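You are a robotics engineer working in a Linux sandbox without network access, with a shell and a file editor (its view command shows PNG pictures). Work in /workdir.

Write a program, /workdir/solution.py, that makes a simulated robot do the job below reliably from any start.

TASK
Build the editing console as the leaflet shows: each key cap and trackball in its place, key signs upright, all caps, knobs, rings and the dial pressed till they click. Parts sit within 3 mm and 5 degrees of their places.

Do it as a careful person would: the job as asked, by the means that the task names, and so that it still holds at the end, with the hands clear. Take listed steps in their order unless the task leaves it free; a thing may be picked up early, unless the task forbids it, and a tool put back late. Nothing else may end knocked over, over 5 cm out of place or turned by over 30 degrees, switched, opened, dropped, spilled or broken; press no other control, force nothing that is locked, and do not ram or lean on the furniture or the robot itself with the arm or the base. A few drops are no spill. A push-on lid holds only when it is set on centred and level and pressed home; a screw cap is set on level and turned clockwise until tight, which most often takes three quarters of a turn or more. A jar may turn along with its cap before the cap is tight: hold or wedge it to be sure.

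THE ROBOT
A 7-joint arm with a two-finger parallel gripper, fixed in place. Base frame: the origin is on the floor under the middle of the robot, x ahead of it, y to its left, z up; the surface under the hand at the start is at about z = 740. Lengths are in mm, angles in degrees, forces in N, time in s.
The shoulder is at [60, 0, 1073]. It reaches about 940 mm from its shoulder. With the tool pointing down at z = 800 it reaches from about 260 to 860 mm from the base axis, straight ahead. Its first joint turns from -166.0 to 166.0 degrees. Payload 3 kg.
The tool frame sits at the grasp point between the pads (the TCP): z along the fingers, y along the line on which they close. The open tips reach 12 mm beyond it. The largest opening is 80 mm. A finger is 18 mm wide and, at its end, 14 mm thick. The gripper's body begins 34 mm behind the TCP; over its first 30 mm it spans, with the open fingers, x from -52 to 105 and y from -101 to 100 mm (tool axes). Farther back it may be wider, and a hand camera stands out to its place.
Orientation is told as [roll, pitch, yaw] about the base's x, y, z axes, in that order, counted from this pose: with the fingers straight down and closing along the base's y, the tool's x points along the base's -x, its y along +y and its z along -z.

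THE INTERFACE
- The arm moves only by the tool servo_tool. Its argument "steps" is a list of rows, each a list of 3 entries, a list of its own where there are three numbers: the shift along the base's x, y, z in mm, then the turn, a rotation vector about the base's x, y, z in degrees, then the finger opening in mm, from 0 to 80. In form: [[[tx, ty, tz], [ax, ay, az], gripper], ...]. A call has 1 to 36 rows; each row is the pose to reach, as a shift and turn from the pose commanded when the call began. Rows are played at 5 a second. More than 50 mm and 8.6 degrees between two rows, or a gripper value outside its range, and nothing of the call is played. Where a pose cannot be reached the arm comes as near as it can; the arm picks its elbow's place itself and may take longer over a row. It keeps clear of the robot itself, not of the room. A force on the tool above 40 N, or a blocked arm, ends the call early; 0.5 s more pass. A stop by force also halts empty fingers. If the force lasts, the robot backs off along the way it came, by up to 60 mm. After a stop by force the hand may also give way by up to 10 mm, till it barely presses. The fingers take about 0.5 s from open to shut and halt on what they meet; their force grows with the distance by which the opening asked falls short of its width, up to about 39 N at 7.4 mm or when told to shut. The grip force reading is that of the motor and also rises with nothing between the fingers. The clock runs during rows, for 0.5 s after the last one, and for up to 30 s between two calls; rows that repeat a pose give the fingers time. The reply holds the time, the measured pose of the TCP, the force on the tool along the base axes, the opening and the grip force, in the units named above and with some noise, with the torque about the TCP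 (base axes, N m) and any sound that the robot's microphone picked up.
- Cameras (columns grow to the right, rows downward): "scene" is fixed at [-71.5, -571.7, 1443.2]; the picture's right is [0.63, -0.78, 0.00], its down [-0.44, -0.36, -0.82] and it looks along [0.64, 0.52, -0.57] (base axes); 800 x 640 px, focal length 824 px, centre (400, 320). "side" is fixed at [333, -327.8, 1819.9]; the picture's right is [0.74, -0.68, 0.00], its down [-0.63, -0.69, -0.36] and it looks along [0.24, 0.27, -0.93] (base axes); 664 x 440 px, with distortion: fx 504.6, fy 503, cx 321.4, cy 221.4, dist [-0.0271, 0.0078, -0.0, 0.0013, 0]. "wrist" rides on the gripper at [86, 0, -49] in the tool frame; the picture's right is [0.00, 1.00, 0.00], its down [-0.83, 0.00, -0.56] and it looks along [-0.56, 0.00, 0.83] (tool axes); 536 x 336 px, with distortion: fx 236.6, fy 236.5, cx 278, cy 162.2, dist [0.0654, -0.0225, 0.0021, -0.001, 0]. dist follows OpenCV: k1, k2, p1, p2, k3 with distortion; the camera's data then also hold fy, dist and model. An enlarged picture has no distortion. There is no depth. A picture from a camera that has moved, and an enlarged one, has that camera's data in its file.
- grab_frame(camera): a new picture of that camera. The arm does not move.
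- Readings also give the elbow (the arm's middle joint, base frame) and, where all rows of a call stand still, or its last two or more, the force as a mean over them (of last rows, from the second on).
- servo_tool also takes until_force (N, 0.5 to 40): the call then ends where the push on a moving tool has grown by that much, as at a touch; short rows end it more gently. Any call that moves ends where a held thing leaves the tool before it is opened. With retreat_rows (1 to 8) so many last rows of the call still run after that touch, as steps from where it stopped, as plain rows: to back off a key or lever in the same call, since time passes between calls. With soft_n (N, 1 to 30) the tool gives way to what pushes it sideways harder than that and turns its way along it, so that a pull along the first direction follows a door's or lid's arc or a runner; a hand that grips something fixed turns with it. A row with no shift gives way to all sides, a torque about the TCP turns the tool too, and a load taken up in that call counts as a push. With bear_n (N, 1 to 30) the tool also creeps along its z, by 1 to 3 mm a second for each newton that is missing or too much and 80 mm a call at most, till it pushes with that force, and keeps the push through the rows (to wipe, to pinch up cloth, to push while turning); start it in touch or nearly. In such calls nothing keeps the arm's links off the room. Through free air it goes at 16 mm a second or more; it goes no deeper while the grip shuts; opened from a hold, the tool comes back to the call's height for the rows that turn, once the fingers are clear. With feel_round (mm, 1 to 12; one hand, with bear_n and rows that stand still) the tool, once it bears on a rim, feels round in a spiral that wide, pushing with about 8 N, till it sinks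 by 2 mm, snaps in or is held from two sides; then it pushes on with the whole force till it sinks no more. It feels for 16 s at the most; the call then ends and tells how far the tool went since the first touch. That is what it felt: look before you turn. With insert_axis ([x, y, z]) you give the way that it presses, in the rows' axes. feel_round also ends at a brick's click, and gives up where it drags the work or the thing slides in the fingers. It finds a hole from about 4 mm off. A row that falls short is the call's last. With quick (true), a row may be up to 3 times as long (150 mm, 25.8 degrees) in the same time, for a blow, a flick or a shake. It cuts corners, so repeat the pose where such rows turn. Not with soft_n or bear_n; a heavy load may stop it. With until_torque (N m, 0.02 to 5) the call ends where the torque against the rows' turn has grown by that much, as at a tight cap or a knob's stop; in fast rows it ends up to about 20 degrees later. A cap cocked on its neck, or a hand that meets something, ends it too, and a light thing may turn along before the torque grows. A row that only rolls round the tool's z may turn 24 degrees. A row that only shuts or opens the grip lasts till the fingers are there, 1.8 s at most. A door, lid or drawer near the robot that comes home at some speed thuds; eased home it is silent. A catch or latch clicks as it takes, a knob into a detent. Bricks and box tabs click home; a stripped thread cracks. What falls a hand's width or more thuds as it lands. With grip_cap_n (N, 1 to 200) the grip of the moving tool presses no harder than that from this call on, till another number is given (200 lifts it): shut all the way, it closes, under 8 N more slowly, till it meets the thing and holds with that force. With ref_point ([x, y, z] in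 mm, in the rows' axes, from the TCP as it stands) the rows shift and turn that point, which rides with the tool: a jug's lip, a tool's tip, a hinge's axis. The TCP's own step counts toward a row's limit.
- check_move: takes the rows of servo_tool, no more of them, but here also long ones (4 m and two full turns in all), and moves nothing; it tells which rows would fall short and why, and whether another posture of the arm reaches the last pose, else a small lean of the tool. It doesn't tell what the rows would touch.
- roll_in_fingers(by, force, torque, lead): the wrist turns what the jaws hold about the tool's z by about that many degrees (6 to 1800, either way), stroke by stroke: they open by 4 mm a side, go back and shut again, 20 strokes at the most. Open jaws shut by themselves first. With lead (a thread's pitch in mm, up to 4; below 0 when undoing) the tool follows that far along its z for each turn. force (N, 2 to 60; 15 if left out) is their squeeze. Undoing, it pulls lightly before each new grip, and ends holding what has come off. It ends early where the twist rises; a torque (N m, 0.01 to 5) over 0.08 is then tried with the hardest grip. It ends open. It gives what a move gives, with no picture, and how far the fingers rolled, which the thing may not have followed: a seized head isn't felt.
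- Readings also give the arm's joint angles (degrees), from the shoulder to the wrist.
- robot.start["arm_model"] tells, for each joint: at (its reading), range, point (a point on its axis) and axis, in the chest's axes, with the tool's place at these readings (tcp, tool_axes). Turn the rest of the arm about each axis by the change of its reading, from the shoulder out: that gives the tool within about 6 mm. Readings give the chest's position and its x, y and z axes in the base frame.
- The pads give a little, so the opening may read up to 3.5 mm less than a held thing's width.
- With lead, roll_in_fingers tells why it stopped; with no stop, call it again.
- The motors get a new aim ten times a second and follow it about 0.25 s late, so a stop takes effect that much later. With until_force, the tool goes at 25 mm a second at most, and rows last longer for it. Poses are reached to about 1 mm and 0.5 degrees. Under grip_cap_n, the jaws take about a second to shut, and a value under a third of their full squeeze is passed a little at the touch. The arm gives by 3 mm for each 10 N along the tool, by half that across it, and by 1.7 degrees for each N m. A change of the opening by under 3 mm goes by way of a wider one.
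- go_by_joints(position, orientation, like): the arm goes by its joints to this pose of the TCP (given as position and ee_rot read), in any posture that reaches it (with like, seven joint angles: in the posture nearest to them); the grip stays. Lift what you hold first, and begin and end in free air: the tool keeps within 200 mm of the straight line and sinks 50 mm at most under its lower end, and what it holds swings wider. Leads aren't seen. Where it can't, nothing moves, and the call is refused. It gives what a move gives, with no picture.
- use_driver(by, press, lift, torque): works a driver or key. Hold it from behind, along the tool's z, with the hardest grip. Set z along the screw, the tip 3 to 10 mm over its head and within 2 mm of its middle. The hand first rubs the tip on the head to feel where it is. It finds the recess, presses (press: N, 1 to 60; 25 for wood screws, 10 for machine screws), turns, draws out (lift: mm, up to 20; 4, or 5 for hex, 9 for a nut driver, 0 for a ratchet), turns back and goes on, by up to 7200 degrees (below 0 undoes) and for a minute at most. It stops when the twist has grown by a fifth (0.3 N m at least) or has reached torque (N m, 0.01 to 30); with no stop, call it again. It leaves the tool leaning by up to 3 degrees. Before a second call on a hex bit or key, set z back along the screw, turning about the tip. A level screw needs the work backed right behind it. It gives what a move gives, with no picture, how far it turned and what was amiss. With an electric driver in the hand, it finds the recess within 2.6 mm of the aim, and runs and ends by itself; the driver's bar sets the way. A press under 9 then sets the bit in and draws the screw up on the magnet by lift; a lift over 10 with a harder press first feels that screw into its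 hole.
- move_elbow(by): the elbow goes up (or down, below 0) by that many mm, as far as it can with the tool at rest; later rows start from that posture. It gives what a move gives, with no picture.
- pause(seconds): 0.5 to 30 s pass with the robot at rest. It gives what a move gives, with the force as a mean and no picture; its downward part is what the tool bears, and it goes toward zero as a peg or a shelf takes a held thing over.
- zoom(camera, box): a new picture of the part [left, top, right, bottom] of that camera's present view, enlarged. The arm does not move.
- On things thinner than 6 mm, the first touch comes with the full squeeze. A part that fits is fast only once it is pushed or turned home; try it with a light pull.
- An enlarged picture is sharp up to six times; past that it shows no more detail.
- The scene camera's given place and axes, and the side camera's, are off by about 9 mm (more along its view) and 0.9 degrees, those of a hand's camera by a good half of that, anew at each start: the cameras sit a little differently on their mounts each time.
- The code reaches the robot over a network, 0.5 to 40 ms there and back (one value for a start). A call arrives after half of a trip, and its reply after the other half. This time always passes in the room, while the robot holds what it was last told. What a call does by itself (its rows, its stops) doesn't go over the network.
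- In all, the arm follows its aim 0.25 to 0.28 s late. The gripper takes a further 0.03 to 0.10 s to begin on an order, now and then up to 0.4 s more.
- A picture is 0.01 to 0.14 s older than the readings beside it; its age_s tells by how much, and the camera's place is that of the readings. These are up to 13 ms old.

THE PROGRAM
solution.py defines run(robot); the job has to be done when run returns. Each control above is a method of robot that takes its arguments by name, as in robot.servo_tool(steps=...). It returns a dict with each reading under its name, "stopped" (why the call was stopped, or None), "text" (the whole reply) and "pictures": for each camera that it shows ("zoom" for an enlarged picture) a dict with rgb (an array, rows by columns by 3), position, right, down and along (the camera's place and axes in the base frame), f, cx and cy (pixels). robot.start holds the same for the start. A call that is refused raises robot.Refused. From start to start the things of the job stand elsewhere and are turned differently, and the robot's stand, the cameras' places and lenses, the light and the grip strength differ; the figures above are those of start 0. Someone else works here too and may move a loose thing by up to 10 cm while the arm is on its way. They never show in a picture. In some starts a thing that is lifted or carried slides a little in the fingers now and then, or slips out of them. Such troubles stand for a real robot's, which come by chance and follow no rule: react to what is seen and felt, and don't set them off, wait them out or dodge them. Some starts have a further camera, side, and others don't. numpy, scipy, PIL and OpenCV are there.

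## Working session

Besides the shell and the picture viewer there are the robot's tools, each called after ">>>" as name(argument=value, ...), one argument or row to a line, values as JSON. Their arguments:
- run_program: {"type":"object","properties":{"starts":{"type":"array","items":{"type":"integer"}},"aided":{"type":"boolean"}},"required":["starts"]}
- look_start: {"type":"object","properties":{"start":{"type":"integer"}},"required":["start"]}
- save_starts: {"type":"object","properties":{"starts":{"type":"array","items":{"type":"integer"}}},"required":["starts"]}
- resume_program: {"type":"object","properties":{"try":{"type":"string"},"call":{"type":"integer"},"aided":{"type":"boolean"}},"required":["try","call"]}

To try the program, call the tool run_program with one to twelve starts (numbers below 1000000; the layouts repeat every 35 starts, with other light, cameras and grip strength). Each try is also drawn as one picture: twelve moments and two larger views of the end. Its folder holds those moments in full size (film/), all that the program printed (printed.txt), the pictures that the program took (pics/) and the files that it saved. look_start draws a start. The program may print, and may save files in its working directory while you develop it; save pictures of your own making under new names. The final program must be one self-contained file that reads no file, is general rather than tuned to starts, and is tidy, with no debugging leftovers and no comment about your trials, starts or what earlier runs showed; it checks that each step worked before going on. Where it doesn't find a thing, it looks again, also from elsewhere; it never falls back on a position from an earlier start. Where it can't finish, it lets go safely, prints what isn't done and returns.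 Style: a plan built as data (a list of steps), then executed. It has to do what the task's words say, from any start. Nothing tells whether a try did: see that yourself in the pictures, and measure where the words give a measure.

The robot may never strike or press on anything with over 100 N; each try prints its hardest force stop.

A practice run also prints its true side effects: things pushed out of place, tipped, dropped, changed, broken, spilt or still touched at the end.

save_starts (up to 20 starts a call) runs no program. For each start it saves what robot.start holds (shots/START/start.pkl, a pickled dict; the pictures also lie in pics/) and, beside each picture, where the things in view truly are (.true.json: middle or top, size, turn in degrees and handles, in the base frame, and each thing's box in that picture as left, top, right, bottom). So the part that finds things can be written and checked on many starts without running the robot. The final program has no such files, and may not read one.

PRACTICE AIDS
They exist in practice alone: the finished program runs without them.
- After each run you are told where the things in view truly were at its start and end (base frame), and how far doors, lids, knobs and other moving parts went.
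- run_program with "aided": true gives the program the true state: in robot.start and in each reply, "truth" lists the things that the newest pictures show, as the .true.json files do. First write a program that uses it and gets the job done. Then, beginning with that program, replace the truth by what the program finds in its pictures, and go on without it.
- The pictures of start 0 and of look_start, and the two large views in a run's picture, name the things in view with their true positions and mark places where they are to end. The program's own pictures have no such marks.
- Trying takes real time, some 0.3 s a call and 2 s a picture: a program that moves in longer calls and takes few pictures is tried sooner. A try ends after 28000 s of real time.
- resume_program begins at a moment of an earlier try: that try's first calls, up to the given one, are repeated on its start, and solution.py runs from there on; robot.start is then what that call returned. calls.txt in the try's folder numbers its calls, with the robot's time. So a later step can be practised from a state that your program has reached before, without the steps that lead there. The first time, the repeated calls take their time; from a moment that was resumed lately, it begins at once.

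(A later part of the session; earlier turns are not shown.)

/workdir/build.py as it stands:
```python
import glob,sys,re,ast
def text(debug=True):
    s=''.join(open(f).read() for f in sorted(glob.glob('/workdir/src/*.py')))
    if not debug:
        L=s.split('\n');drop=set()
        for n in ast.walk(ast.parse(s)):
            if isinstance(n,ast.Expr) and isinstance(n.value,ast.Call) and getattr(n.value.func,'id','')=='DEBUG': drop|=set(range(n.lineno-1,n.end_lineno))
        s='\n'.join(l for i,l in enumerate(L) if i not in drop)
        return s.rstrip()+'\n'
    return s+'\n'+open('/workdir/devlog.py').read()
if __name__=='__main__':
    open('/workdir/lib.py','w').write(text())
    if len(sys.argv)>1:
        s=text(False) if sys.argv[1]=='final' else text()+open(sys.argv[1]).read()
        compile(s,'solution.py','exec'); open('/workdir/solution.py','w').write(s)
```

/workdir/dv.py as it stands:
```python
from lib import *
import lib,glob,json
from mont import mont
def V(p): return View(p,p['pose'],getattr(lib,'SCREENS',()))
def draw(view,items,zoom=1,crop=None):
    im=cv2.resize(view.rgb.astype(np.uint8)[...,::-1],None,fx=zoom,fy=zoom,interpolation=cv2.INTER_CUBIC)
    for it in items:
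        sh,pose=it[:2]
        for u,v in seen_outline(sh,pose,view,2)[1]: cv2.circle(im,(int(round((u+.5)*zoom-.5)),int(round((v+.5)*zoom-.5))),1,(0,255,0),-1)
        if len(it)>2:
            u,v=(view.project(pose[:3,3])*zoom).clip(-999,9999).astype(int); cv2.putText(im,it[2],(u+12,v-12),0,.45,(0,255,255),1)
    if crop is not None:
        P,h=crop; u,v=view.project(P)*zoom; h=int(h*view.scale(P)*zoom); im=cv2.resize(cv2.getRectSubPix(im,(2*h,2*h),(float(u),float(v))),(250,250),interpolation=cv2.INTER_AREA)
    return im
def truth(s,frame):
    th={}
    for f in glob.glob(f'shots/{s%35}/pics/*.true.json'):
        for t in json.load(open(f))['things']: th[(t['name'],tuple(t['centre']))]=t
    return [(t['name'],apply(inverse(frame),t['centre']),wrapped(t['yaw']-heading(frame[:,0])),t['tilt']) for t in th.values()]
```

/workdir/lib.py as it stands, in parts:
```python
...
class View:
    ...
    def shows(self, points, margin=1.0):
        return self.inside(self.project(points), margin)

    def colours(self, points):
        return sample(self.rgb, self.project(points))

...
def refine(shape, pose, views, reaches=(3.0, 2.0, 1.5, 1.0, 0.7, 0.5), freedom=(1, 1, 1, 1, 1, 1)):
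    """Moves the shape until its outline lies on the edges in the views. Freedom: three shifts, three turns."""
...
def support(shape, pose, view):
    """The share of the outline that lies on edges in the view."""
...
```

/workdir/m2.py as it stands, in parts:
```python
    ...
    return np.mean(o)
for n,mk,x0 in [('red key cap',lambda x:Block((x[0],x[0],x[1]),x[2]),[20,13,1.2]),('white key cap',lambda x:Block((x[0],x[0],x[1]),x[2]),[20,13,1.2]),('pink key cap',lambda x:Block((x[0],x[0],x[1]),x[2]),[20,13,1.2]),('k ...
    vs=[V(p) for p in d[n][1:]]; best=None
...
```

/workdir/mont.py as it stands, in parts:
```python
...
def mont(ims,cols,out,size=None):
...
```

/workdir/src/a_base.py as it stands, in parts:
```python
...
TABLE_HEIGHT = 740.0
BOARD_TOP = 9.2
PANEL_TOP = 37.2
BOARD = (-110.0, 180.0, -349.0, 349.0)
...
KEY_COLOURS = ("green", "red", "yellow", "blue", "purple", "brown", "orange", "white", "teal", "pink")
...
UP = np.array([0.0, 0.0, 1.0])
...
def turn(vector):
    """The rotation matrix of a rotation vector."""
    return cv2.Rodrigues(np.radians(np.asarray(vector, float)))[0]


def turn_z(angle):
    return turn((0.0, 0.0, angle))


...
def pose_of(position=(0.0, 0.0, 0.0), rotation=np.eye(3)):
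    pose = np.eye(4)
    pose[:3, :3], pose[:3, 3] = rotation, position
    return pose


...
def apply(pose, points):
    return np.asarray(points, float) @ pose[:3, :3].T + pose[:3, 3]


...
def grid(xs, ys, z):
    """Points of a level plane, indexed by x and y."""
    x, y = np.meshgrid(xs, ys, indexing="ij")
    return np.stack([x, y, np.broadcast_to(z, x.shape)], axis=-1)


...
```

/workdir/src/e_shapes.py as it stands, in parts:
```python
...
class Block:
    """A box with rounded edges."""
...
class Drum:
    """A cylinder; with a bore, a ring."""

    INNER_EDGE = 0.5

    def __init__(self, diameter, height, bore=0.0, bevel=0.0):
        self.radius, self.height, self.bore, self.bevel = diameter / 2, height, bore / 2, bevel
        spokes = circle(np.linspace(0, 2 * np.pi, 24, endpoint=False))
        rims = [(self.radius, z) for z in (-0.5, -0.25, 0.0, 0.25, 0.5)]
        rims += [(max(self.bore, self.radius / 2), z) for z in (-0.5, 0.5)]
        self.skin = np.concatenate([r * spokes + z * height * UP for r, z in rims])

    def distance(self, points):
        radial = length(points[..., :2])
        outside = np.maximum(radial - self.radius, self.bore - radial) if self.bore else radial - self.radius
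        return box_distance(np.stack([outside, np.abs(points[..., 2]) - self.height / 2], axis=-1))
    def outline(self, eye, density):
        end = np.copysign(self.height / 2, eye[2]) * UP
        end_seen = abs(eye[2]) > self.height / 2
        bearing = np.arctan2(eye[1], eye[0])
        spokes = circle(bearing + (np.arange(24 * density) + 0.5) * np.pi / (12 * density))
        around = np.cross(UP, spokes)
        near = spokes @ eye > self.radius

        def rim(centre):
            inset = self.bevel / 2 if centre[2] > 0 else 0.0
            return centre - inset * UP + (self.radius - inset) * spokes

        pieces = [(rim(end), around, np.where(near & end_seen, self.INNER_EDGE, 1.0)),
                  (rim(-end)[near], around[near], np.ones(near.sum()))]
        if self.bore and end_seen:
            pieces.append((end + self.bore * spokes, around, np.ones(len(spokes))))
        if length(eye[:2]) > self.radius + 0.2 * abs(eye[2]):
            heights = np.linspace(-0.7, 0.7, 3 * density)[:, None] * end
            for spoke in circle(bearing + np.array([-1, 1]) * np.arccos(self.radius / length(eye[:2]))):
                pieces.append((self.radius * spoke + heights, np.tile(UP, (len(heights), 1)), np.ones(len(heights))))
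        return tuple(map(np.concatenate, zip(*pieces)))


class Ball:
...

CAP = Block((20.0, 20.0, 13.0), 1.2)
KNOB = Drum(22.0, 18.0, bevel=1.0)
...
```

View /workdir/v/m1.png

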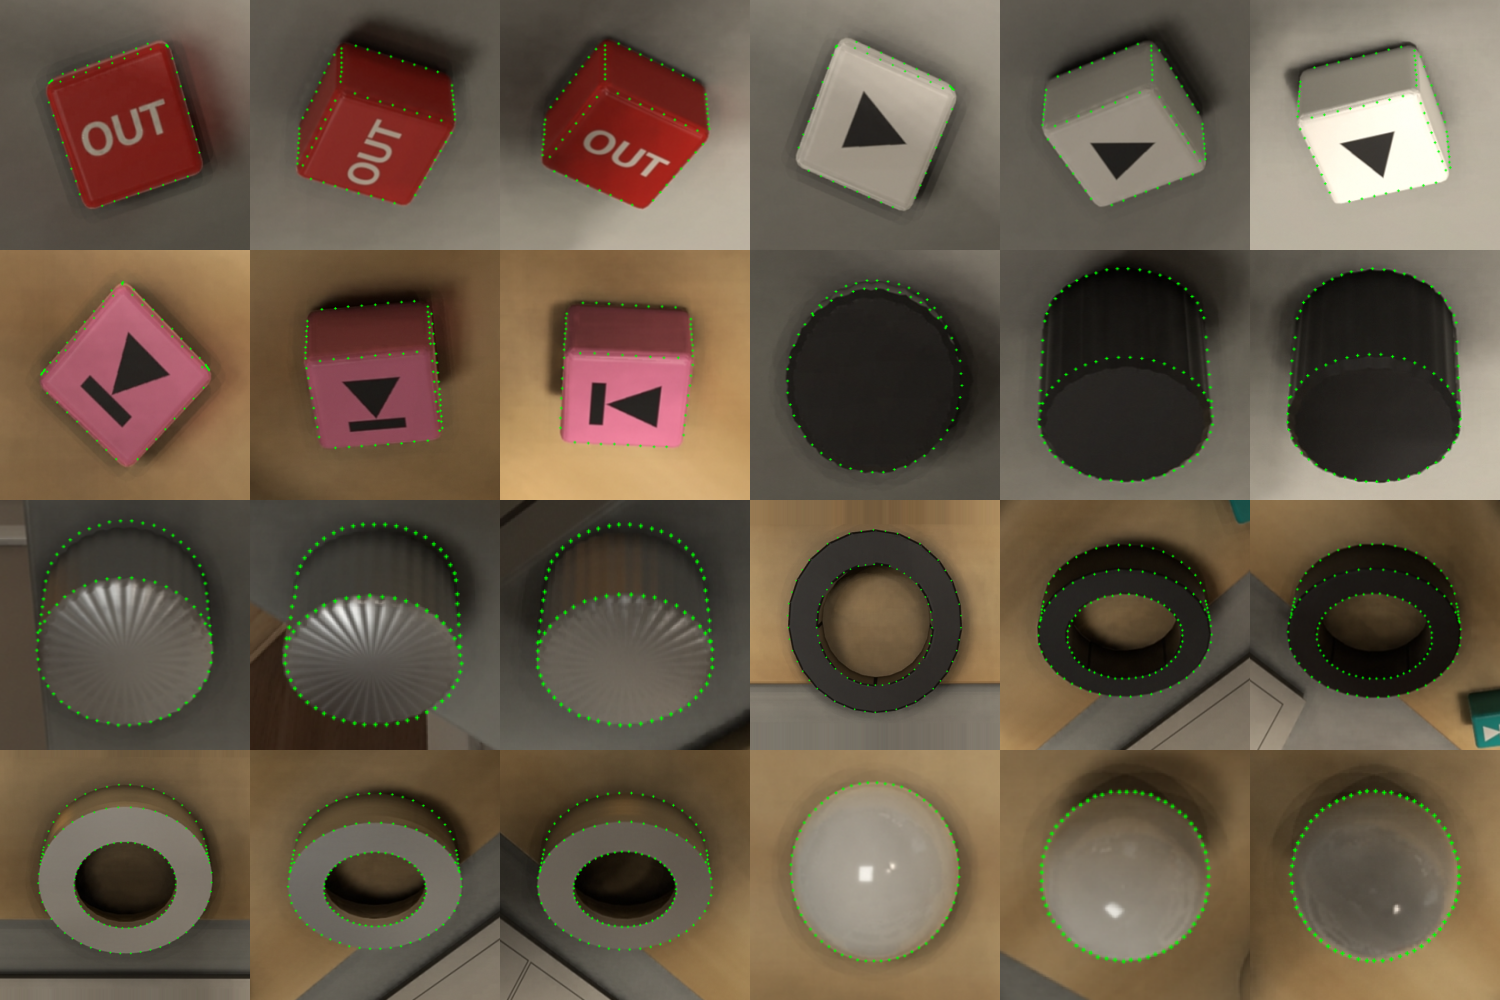

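```bash
cd /workdir; python3 - <<'E'
s=open('src/e_shapes.py').read()
a=s.index("\n        def rim(centre)");b=s.index("        if self.bore and end_seen")
s=s[:a]+'''        inner = near | ((spokes + UP) @ (eye - end) < self.radius)
        bevel = self.bevel * (end[2] > 0) * np.where(inner[:, None], spokes, UP)
        pieces = [(end + self.radius * spokes - bevel, around, np.where(near & end_seen, self.near_rim, 1.0)),
                  (self.radius * spokes[near] - end, around[near], np.full(near.sum(), self.foot))]
'''+s[b:]
s=s.replace('''    """A cylinder; with a bore, a ring."""

    INNER_EDGE = 0.5

    def __init__(self, diameter, height, bore=0.0, bevel=0.0):
        self.radius, self.height, self.bore, self.bevel = diameter / 2, height, bore / 2, bevel
''','''    """A cylinder; with a bore, a ring. A shiny one mirrors the ground, so that its foot hardly shows."""

    def __init__(self, diameter, height, bore=0.0, bevel=0.0, shiny=False):
        self.radius, self.height, self.bore, self.bevel = diameter / 2, height, bore / 2, bevel
        self.near_rim, self.foot = (1.0, 0.25) if shiny else (0.25, 0.7)
''')
a=s.index("CAP = Block")
s=s[:a]+'''CAP = Block((20.0, 20.0, 13.0), 1.7)
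KNOB = Drum(23.0, 18.0, bevel=1.0)
DIAL = Drum(35.8, 22.0, bevel=1.0, shiny=True)
BALL_RING = Drum(55.9, 15.0, bore=33.0, shiny=True)
SHUTTLE_RING = Drum(57.5, 14.0, bore=38.4)
BALL = Ball(34.0)


'''
open('src/e_shapes.py','w').write(s)
s=open('src/a_base.py').read().replace("BOARD_TOP = 9.2","BOARD_TOP = 9.0").replace("PANEL_TOP = 37.2","PANEL_TOP = 37.1")
open('src/a_base.py','w').write(s)
E
python3 build.py; sed -i "s/Drum(x\[0\],x\[1\],bevel=x\[2\]),\[33,26,1\]/Drum(x[0],x[1],bevel=x[2],shiny=True),[36,22,1.2]/; s/\[22,18,1\]/[23,18,1.2]/" m2.py; python3 m2.py | grep -E "knob|dial"; cat > m3.py <<'E'
from dv import *
d=pickle.load(open('runs/009_start0/meas.pkl','rb'))
T={t[0]:t for t in truth(0,d['frame'])}
ims=[];F={}
for c in KEY_COLOURS:
    n=c+' key cap'; vs=[V(p) for p in d[n][1:]]; best=None
    if c=='purple':
        vs+=[V(p) for p in pickle.load(open('runs/007_start0/survey.pkl','rb'))['tiles'][(0,280)]]
        C=[refine(CAP,pose_of(T[n][1],turn_z(a)@turn((-90,0,0))),vs) for a in (0,7,-7)]
        pose=max(C,key=lambda p:support(CAP,p,vs[0]))
    else: pose=refine(CAP,pose_of((*T[n][1][:2],6.5 if T[n][1][2]<10 else 15.5),turn_z(T[n][2]+90)),vs,freedom=(1,1,0,0,0,1))
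    s=np.arange(10,-10,-1/12)-1/24
    F[c]=vs[0].colours(apply(pose,grid(s,s,6.5)))
    im=F[c].astype(np.uint8)[...,::-1].copy(); im[::24,::24]=255; ims.append(im); print(c,np.median(F[c].reshape(-1,3),0))
mont(ims,5,'v/m1.png');pickle.dump(F,open('faces.pkl','wb'))
E
python3 m3.py
```

```text
knob [22.96 17.78  0.21] 0.67 [-159.71  261.27    9.2 ] [-162.4   261.82    8.44] [ 0.5  -0.16  0.  ] [0.75 0.79 0.84]
dial [35.89 23.    0.11] 0.54 [ 118.41 -398.81    9.51] [ 120.02 -395.01   12.44] [-0.13  0.16  0.  ] [0.74 0.59 0.65]
green [ 47.75 102.64  43.72]
red [115.55  32.31  26.33]
yellow [186.69 154.32  37.84]
blue [ 48.47  65.   128.09]
purple [56.31 39.85 38.  ]
brown [104.32  68.    47.59]
orange [124.11  57.88  15.66]
white [157.81 148.19 133.89]
teal [ 49.03 127.23 116.42]
pink [168.26  90.6  105.73]
```

View /workdir/v/m1.png

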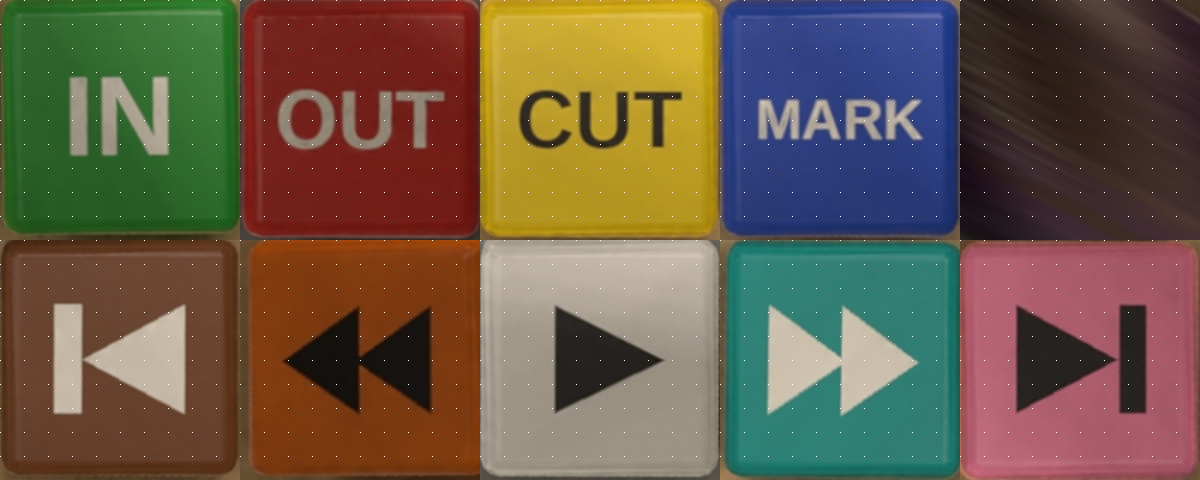

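View /workdir/v/m2.png

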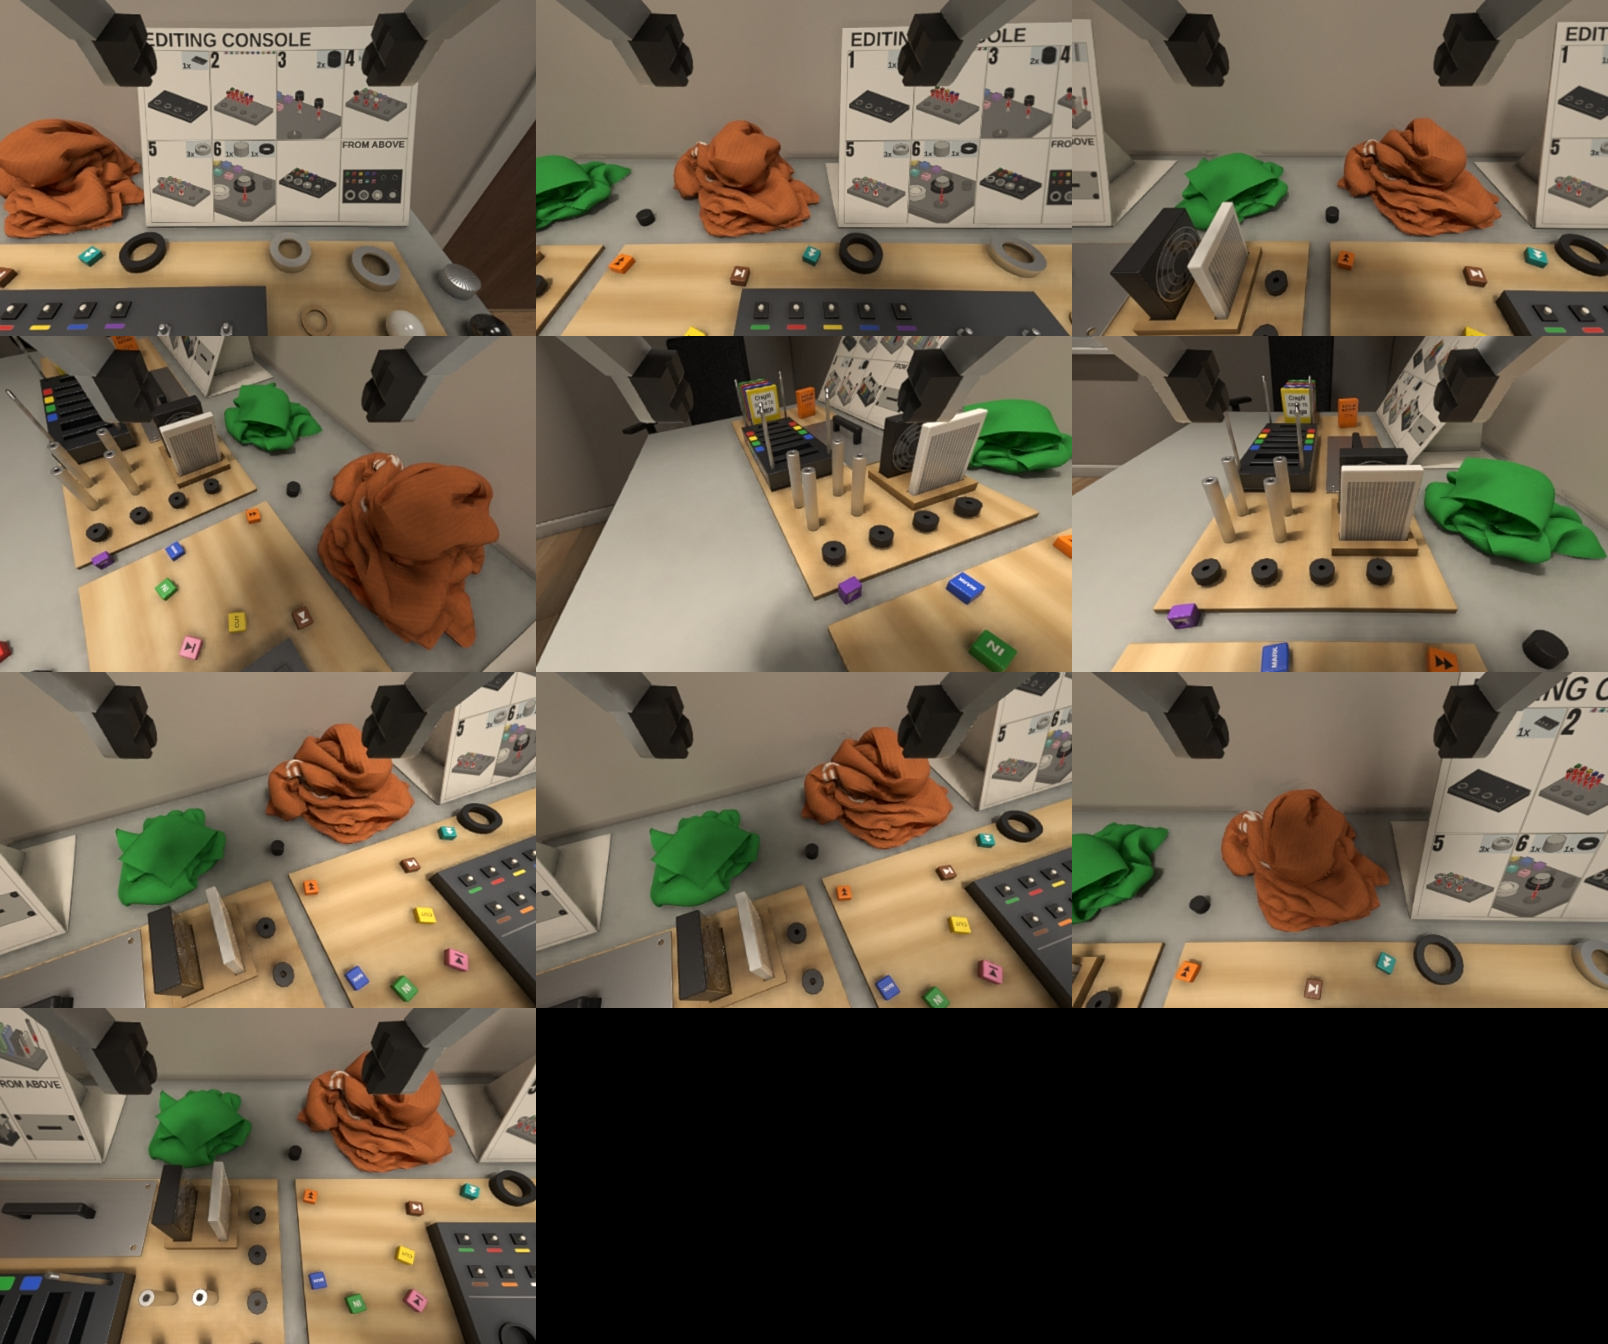

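```bash
cd /workdir && ls && cat build.py && cat devlog.py && cat src/a_base.py && cat src/b_arm.py
```

```text
ana.py
ba.py
base.py
build.py
c2.py
devlog.py
dv.py
faces.pkl
lib.py
m2.py
m3.py
meas.py
mont.py
pics
runs
shots
solution.py
src
start0
t_meas.py
t_survey.py
v
import glob,sys,re,ast
def text(debug=True):
    s=''.join(open(f).read() for f in sorted(glob.glob('/workdir/src/*.py')))
    if not debug:
        L=s.split('\n');drop=set()
        for n in ast.walk(ast.parse(s)):
            if isinstance(n,ast.Expr) and isinstance(n.value,ast.Call) and getattr(n.value.func,'id','')=='DEBUG': drop|=set(range(n.lineno-1,n.end_lineno))
        s='\n'.join(l for i,l in enumerate(L) if i not in drop)
        return s.rstrip()+'\n'
    return s+'\n'+open('/workdir/devlog.py').read()
if __name__=='__main__':
    open('/workdir/lib.py','w').write(text())
    if len(sys.argv)>1:
        s=text(False) if sys.argv[1]=='final' else text()+open(sys.argv[1]).read()
        compile(s,'solution.py','exec'); open('/workdir/solution.py','w').write(s)
import pickle, time
np.set_printoptions(suppress=True, precision=2, linewidth=200)
LOG = []
ECHO = [False]
NCALL = [0]
def DEBUG(*a):
    s = f"[{NCALL[0]}] " + " ".join(f"{x:.2f}" if isinstance(x, (float, np.floating)) else str(x) for x in a)
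    LOG.append(s)
    if ECHO[0]: print(s)
class Tap:
    STD = ('stopped', 'text', 't', 'position', 'ee_rot', 'wrist_force', 'ft_torque', 'grip_width', 'grasp_force', 'joint angles', 'elbow', "joints allow a turn about the tool's z of", 'chest position', 'chest axes', 'truth', 'pictures')
    def __init__(s, robot): s.r = robot; s.start = robot.start; s.Refused = robot.Refused; s.t0 = time.time()
    def __getattr__(s, n):
        f = getattr(s.r, n)
        def g(**k):
            r = f(**k); NCALL[0] += 1
            if 'position' in r:
                DEBUG('   >', n, len(k.get('steps', [])), np.round(k['steps'][-1][0], 1) if 'steps' in k else '', {a: b for a, b in k.items() if a != 'steps'} or '', 't', r['t'], r['position'], r['ee_rot'], 'F', r['wrist_force'], 'w', r['grip_width'], r['grasp_force'], r['stopped'] or '', {a: b for a, b in r.items() if a not in s.STD} or '')
            elif n == 'check_move': DEBUG('   > check', r['text'][:300])
            return r
        return g
    def done(s):
        open('log.txt', 'w').write('\n'.join(LOG) + '\n'); print('real', round(time.time() - s.t0))
"""Builds the editing console: key caps, knobs, trackballs, ball rings, shuttle ring and dial.

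All planning is done in the bench frame: its origin lies on the table under the middle of the console,
x points from the console's front to its back, y to its left and z up. Lengths are in mm, angles in degrees.
A pose is a 4 x 4 matrix.
"""
import itertools
from dataclasses import dataclass, field
from functools import cached_property

import cv2
import numpy as np
from scipy.ndimage import gaussian_filter1d
from scipy.optimize import least_squares
from scipy.spatial.transform import Rotation

# ---------------------------------------------------------------- the kit

TABLE_HEIGHT = 740.0
BOARD_TOP = 9.0
PANEL_TOP = 37.1
BOARD = (-110.0, 180.0, -349.0, 349.0)
CONSOLE = (-95.0, 95.0, -160.0, 160.0)
KEY_COLOURS = ("green", "red", "yellow", "blue", "purple", "brown", "orange", "white", "teal", "pink")
STEMS = np.array([(x, y) for x in (71.0, 29.0) for y in (135.0, 99.0, 63.0, 27.0, -9.0)])
COLOUR_BARS = np.c_[STEMS - (14.75, 0.0), np.full(10, PANEL_TOP)]

# ---------------------------------------------------------------- geometry

UP = np.array([0.0, 0.0, 1.0])
TOOL_DOWN = np.diag([-1.0, 1.0, -1.0])


def turn(vector):
    """The rotation matrix of a rotation vector."""
    return cv2.Rodrigues(np.radians(np.asarray(vector, float)))[0]


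def turn_z(angle):
    return turn((0.0, 0.0, angle))


def turn_vector(rotation):
    return Rotation.from_matrix(rotation).as_rotvec(degrees=True)


def pose_of(position=(0.0, 0.0, 0.0), rotation=np.eye(3)):
    pose = np.eye(4)
    pose[:3, :3], pose[:3, 3] = rotation, position
    return pose


def inverse(pose):
    return pose_of(-pose[:3, :3].T @ pose[:3, 3], pose[:3, :3].T)


def apply(pose, points):
    return np.asarray(points, float) @ pose[:3, :3].T + pose[:3, 3]


def shifted(pose, shift):
    return pose_of(pose[:3, 3] + shift, pose[:3, :3])


def length(vectors):
    return np.sqrt(np.sum(np.square(vectors), axis=-1))


def unit(vectors):
    return np.asarray(vectors, float) / (length(vectors)[..., None] + 1e-12)


def heading(vector):
    return np.degrees(np.arctan2(vector[1], vector[0]))


def wrapped(angle, lowest=-180.0):
    return (angle - lowest) % 360.0 + lowest


def lean_of(axis):
    """The level rotation vector that turns the vertical into this axis."""
    angle = np.degrees(np.arccos(np.clip(axis[2], -1.0, 1.0)))
    return angle * unit((-axis[1], axis[0] + 1e-9, 0.0))


def lean_and_yaw(rotation):
    """Splits a tool orientation into turn(lean) @ turn_z(yaw) @ TOOL_DOWN."""
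    lean = lean_of(-rotation[:, 2])
    return lean, heading(-turn(-lean) @ rotation[:, 0])


def tool_rotation(yaw, lean=(0.0, 0.0, 0.0)):
    return turn(lean) @ turn_z(yaw) @ TOOL_DOWN


def grid(xs, ys, z):
    """Points of a level plane, indexed by x and y."""
    x, y = np.meshgrid(xs, ys, indexing="ij")
    return np.stack([x, y, np.broadcast_to(z, x.shape)], axis=-1)


def within(rectangle, points, margin=0.0):
    x0, x1, y0, y1 = rectangle[:4]
    x, y = points[..., 0], points[..., 1]
    return (x > x0 - margin) & (x < x1 + margin) & (y > y0 - margin) & (y < y1 + margin)


# ---------------------------------------------------------------- the arm

class Trouble(Exception):
    """Something did not go as planned; the step may be tried again."""


class Arm:
    """Moves the tool between poses of the working frame."""

    ROW_SHIFT, ROW_TURN, ROWS = 46.0, 8.2, 36
    WRIST_REACH = 712.0
    ROLL_RANGE = (-108.0, 198.0)

    def __init__(self, robot):
        self.robot = robot
        self.reply = robot.start
        self.frame = pose_of((0.0, 0.0, TABLE_HEIGHT))
        self.base_shoulder = np.add(robot.start["chest position"], robot.start["arm_model"]["point"][0])
        self.opening = 80.0

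    @property
    def base_pose(self):
        rotation = Rotation.from_euler("xyz", self.reply["ee_rot"], degrees=True).as_matrix()
        return pose_of(self.reply["position"], rotation @ TOOL_DOWN)

    @property
    def pose(self):
        return inverse(self.frame) @ self.base_pose

    @property
    def shoulder(self):
        return apply(inverse(self.frame), self.base_shoulder)

    def yaw_of(self, pose):
        """The tool's yaw, counted so that the last joint passes no stop between any two such values."""
        return wrapped(lean_and_yaw(pose[:3, :3])[1], heading(pose[:3, 3] - self.shoulder) - 135.0)

    def spare_reach(self, pose):
        """By how much the arm could stretch further at this pose; below 0 if it cannot take the pose."""
        span = apply(pose, (0.0, 0.0, -207.0)) - self.shoulder
        local = span @ pose[:3, :3]
        roll = wrapped(-heading((-local[0], local[1])), -135.0)
        if not self.ROLL_RANGE[0] < roll < self.ROLL_RANGE[1] or length(span[:2]) < 230.0:
            return -100.0
        return self.WRIST_REACH - np.hypot(length(local[:2]) - 88.0, local[2])

    def between(self, start, end, stride=ROW_SHIFT):
        """Poses from one pose to another, a row apart."""
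        leans = [lean_and_yaw(pose[:3, :3])[0] for pose in (start, end)]
        yaws = [self.yaw_of(pose) for pose in (start, end)]
        shift = end[:3, 3] - start[:3, 3]
        for count in itertools.count(max(1, int(np.ceil(length(shift) / stride)),
                                         int(abs(yaws[1] - yaws[0]) / self.ROW_TURN))):
            poses = [pose_of(start[:3, 3] + t * shift,
                             tool_rotation((1 - t) * yaws[0] + t * yaws[1], (1 - t) * leans[0] + t * leans[1]))
                     for t in np.linspace(0.0, 1.0, count + 1)]
            turns = turn_vector(np.array([b[:3, :3] @ a[:3, :3].T for a, b in zip(poses, poses[1:])]))
            if length(turns).max() <= self.ROW_TURN:
                return poses[1:]

    def through(self, waypoints, stride=ROW_SHIFT):
        waypoints = [self.pose, *waypoints]
        return [pose for a, b in zip(waypoints, waypoints[1:]) for pose in self.between(a, b, stride)]

    def rows(self, poses, origin):
        axes = self.frame[:3, :3]
        return [[(axes @ (pose[:3, 3] - origin[:3, 3])).tolist(),
                 (axes @ turn_vector(pose[:3, :3] @ origin[:3, :3].T)).tolist(), float(self.opening)]
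                for pose in poses]

    def play(self, poses, **options):
        """Plays the poses as rows. Returns why the arm stopped early, or None."""
        origin = self.pose
        while poses:
            swing = length(turn_vector(np.array([pose[:3, :3] @ origin[:3, :3].T for pose in poses[:self.ROWS]])))
            count = int(np.argmax(swing > 170.0)) or len(swing)
            self.reply = self.robot.servo_tool(steps=self.rows(poses[:count], origin), **options)
            if self.reply["stopped"]:
                return self.reply["stopped"]
            origin, poses = poses[count - 1], poses[count:]
        return None

    def move(self, *waypoints, stride=ROW_SHIFT, **options):
        """Goes through free air."""
        poses = self.through(waypoints, stride)
        stopped = self.play(poses + poses[-1:], **options)
        if stopped:
            raise Trouble(f"the arm was stopped ({stopped})")
```

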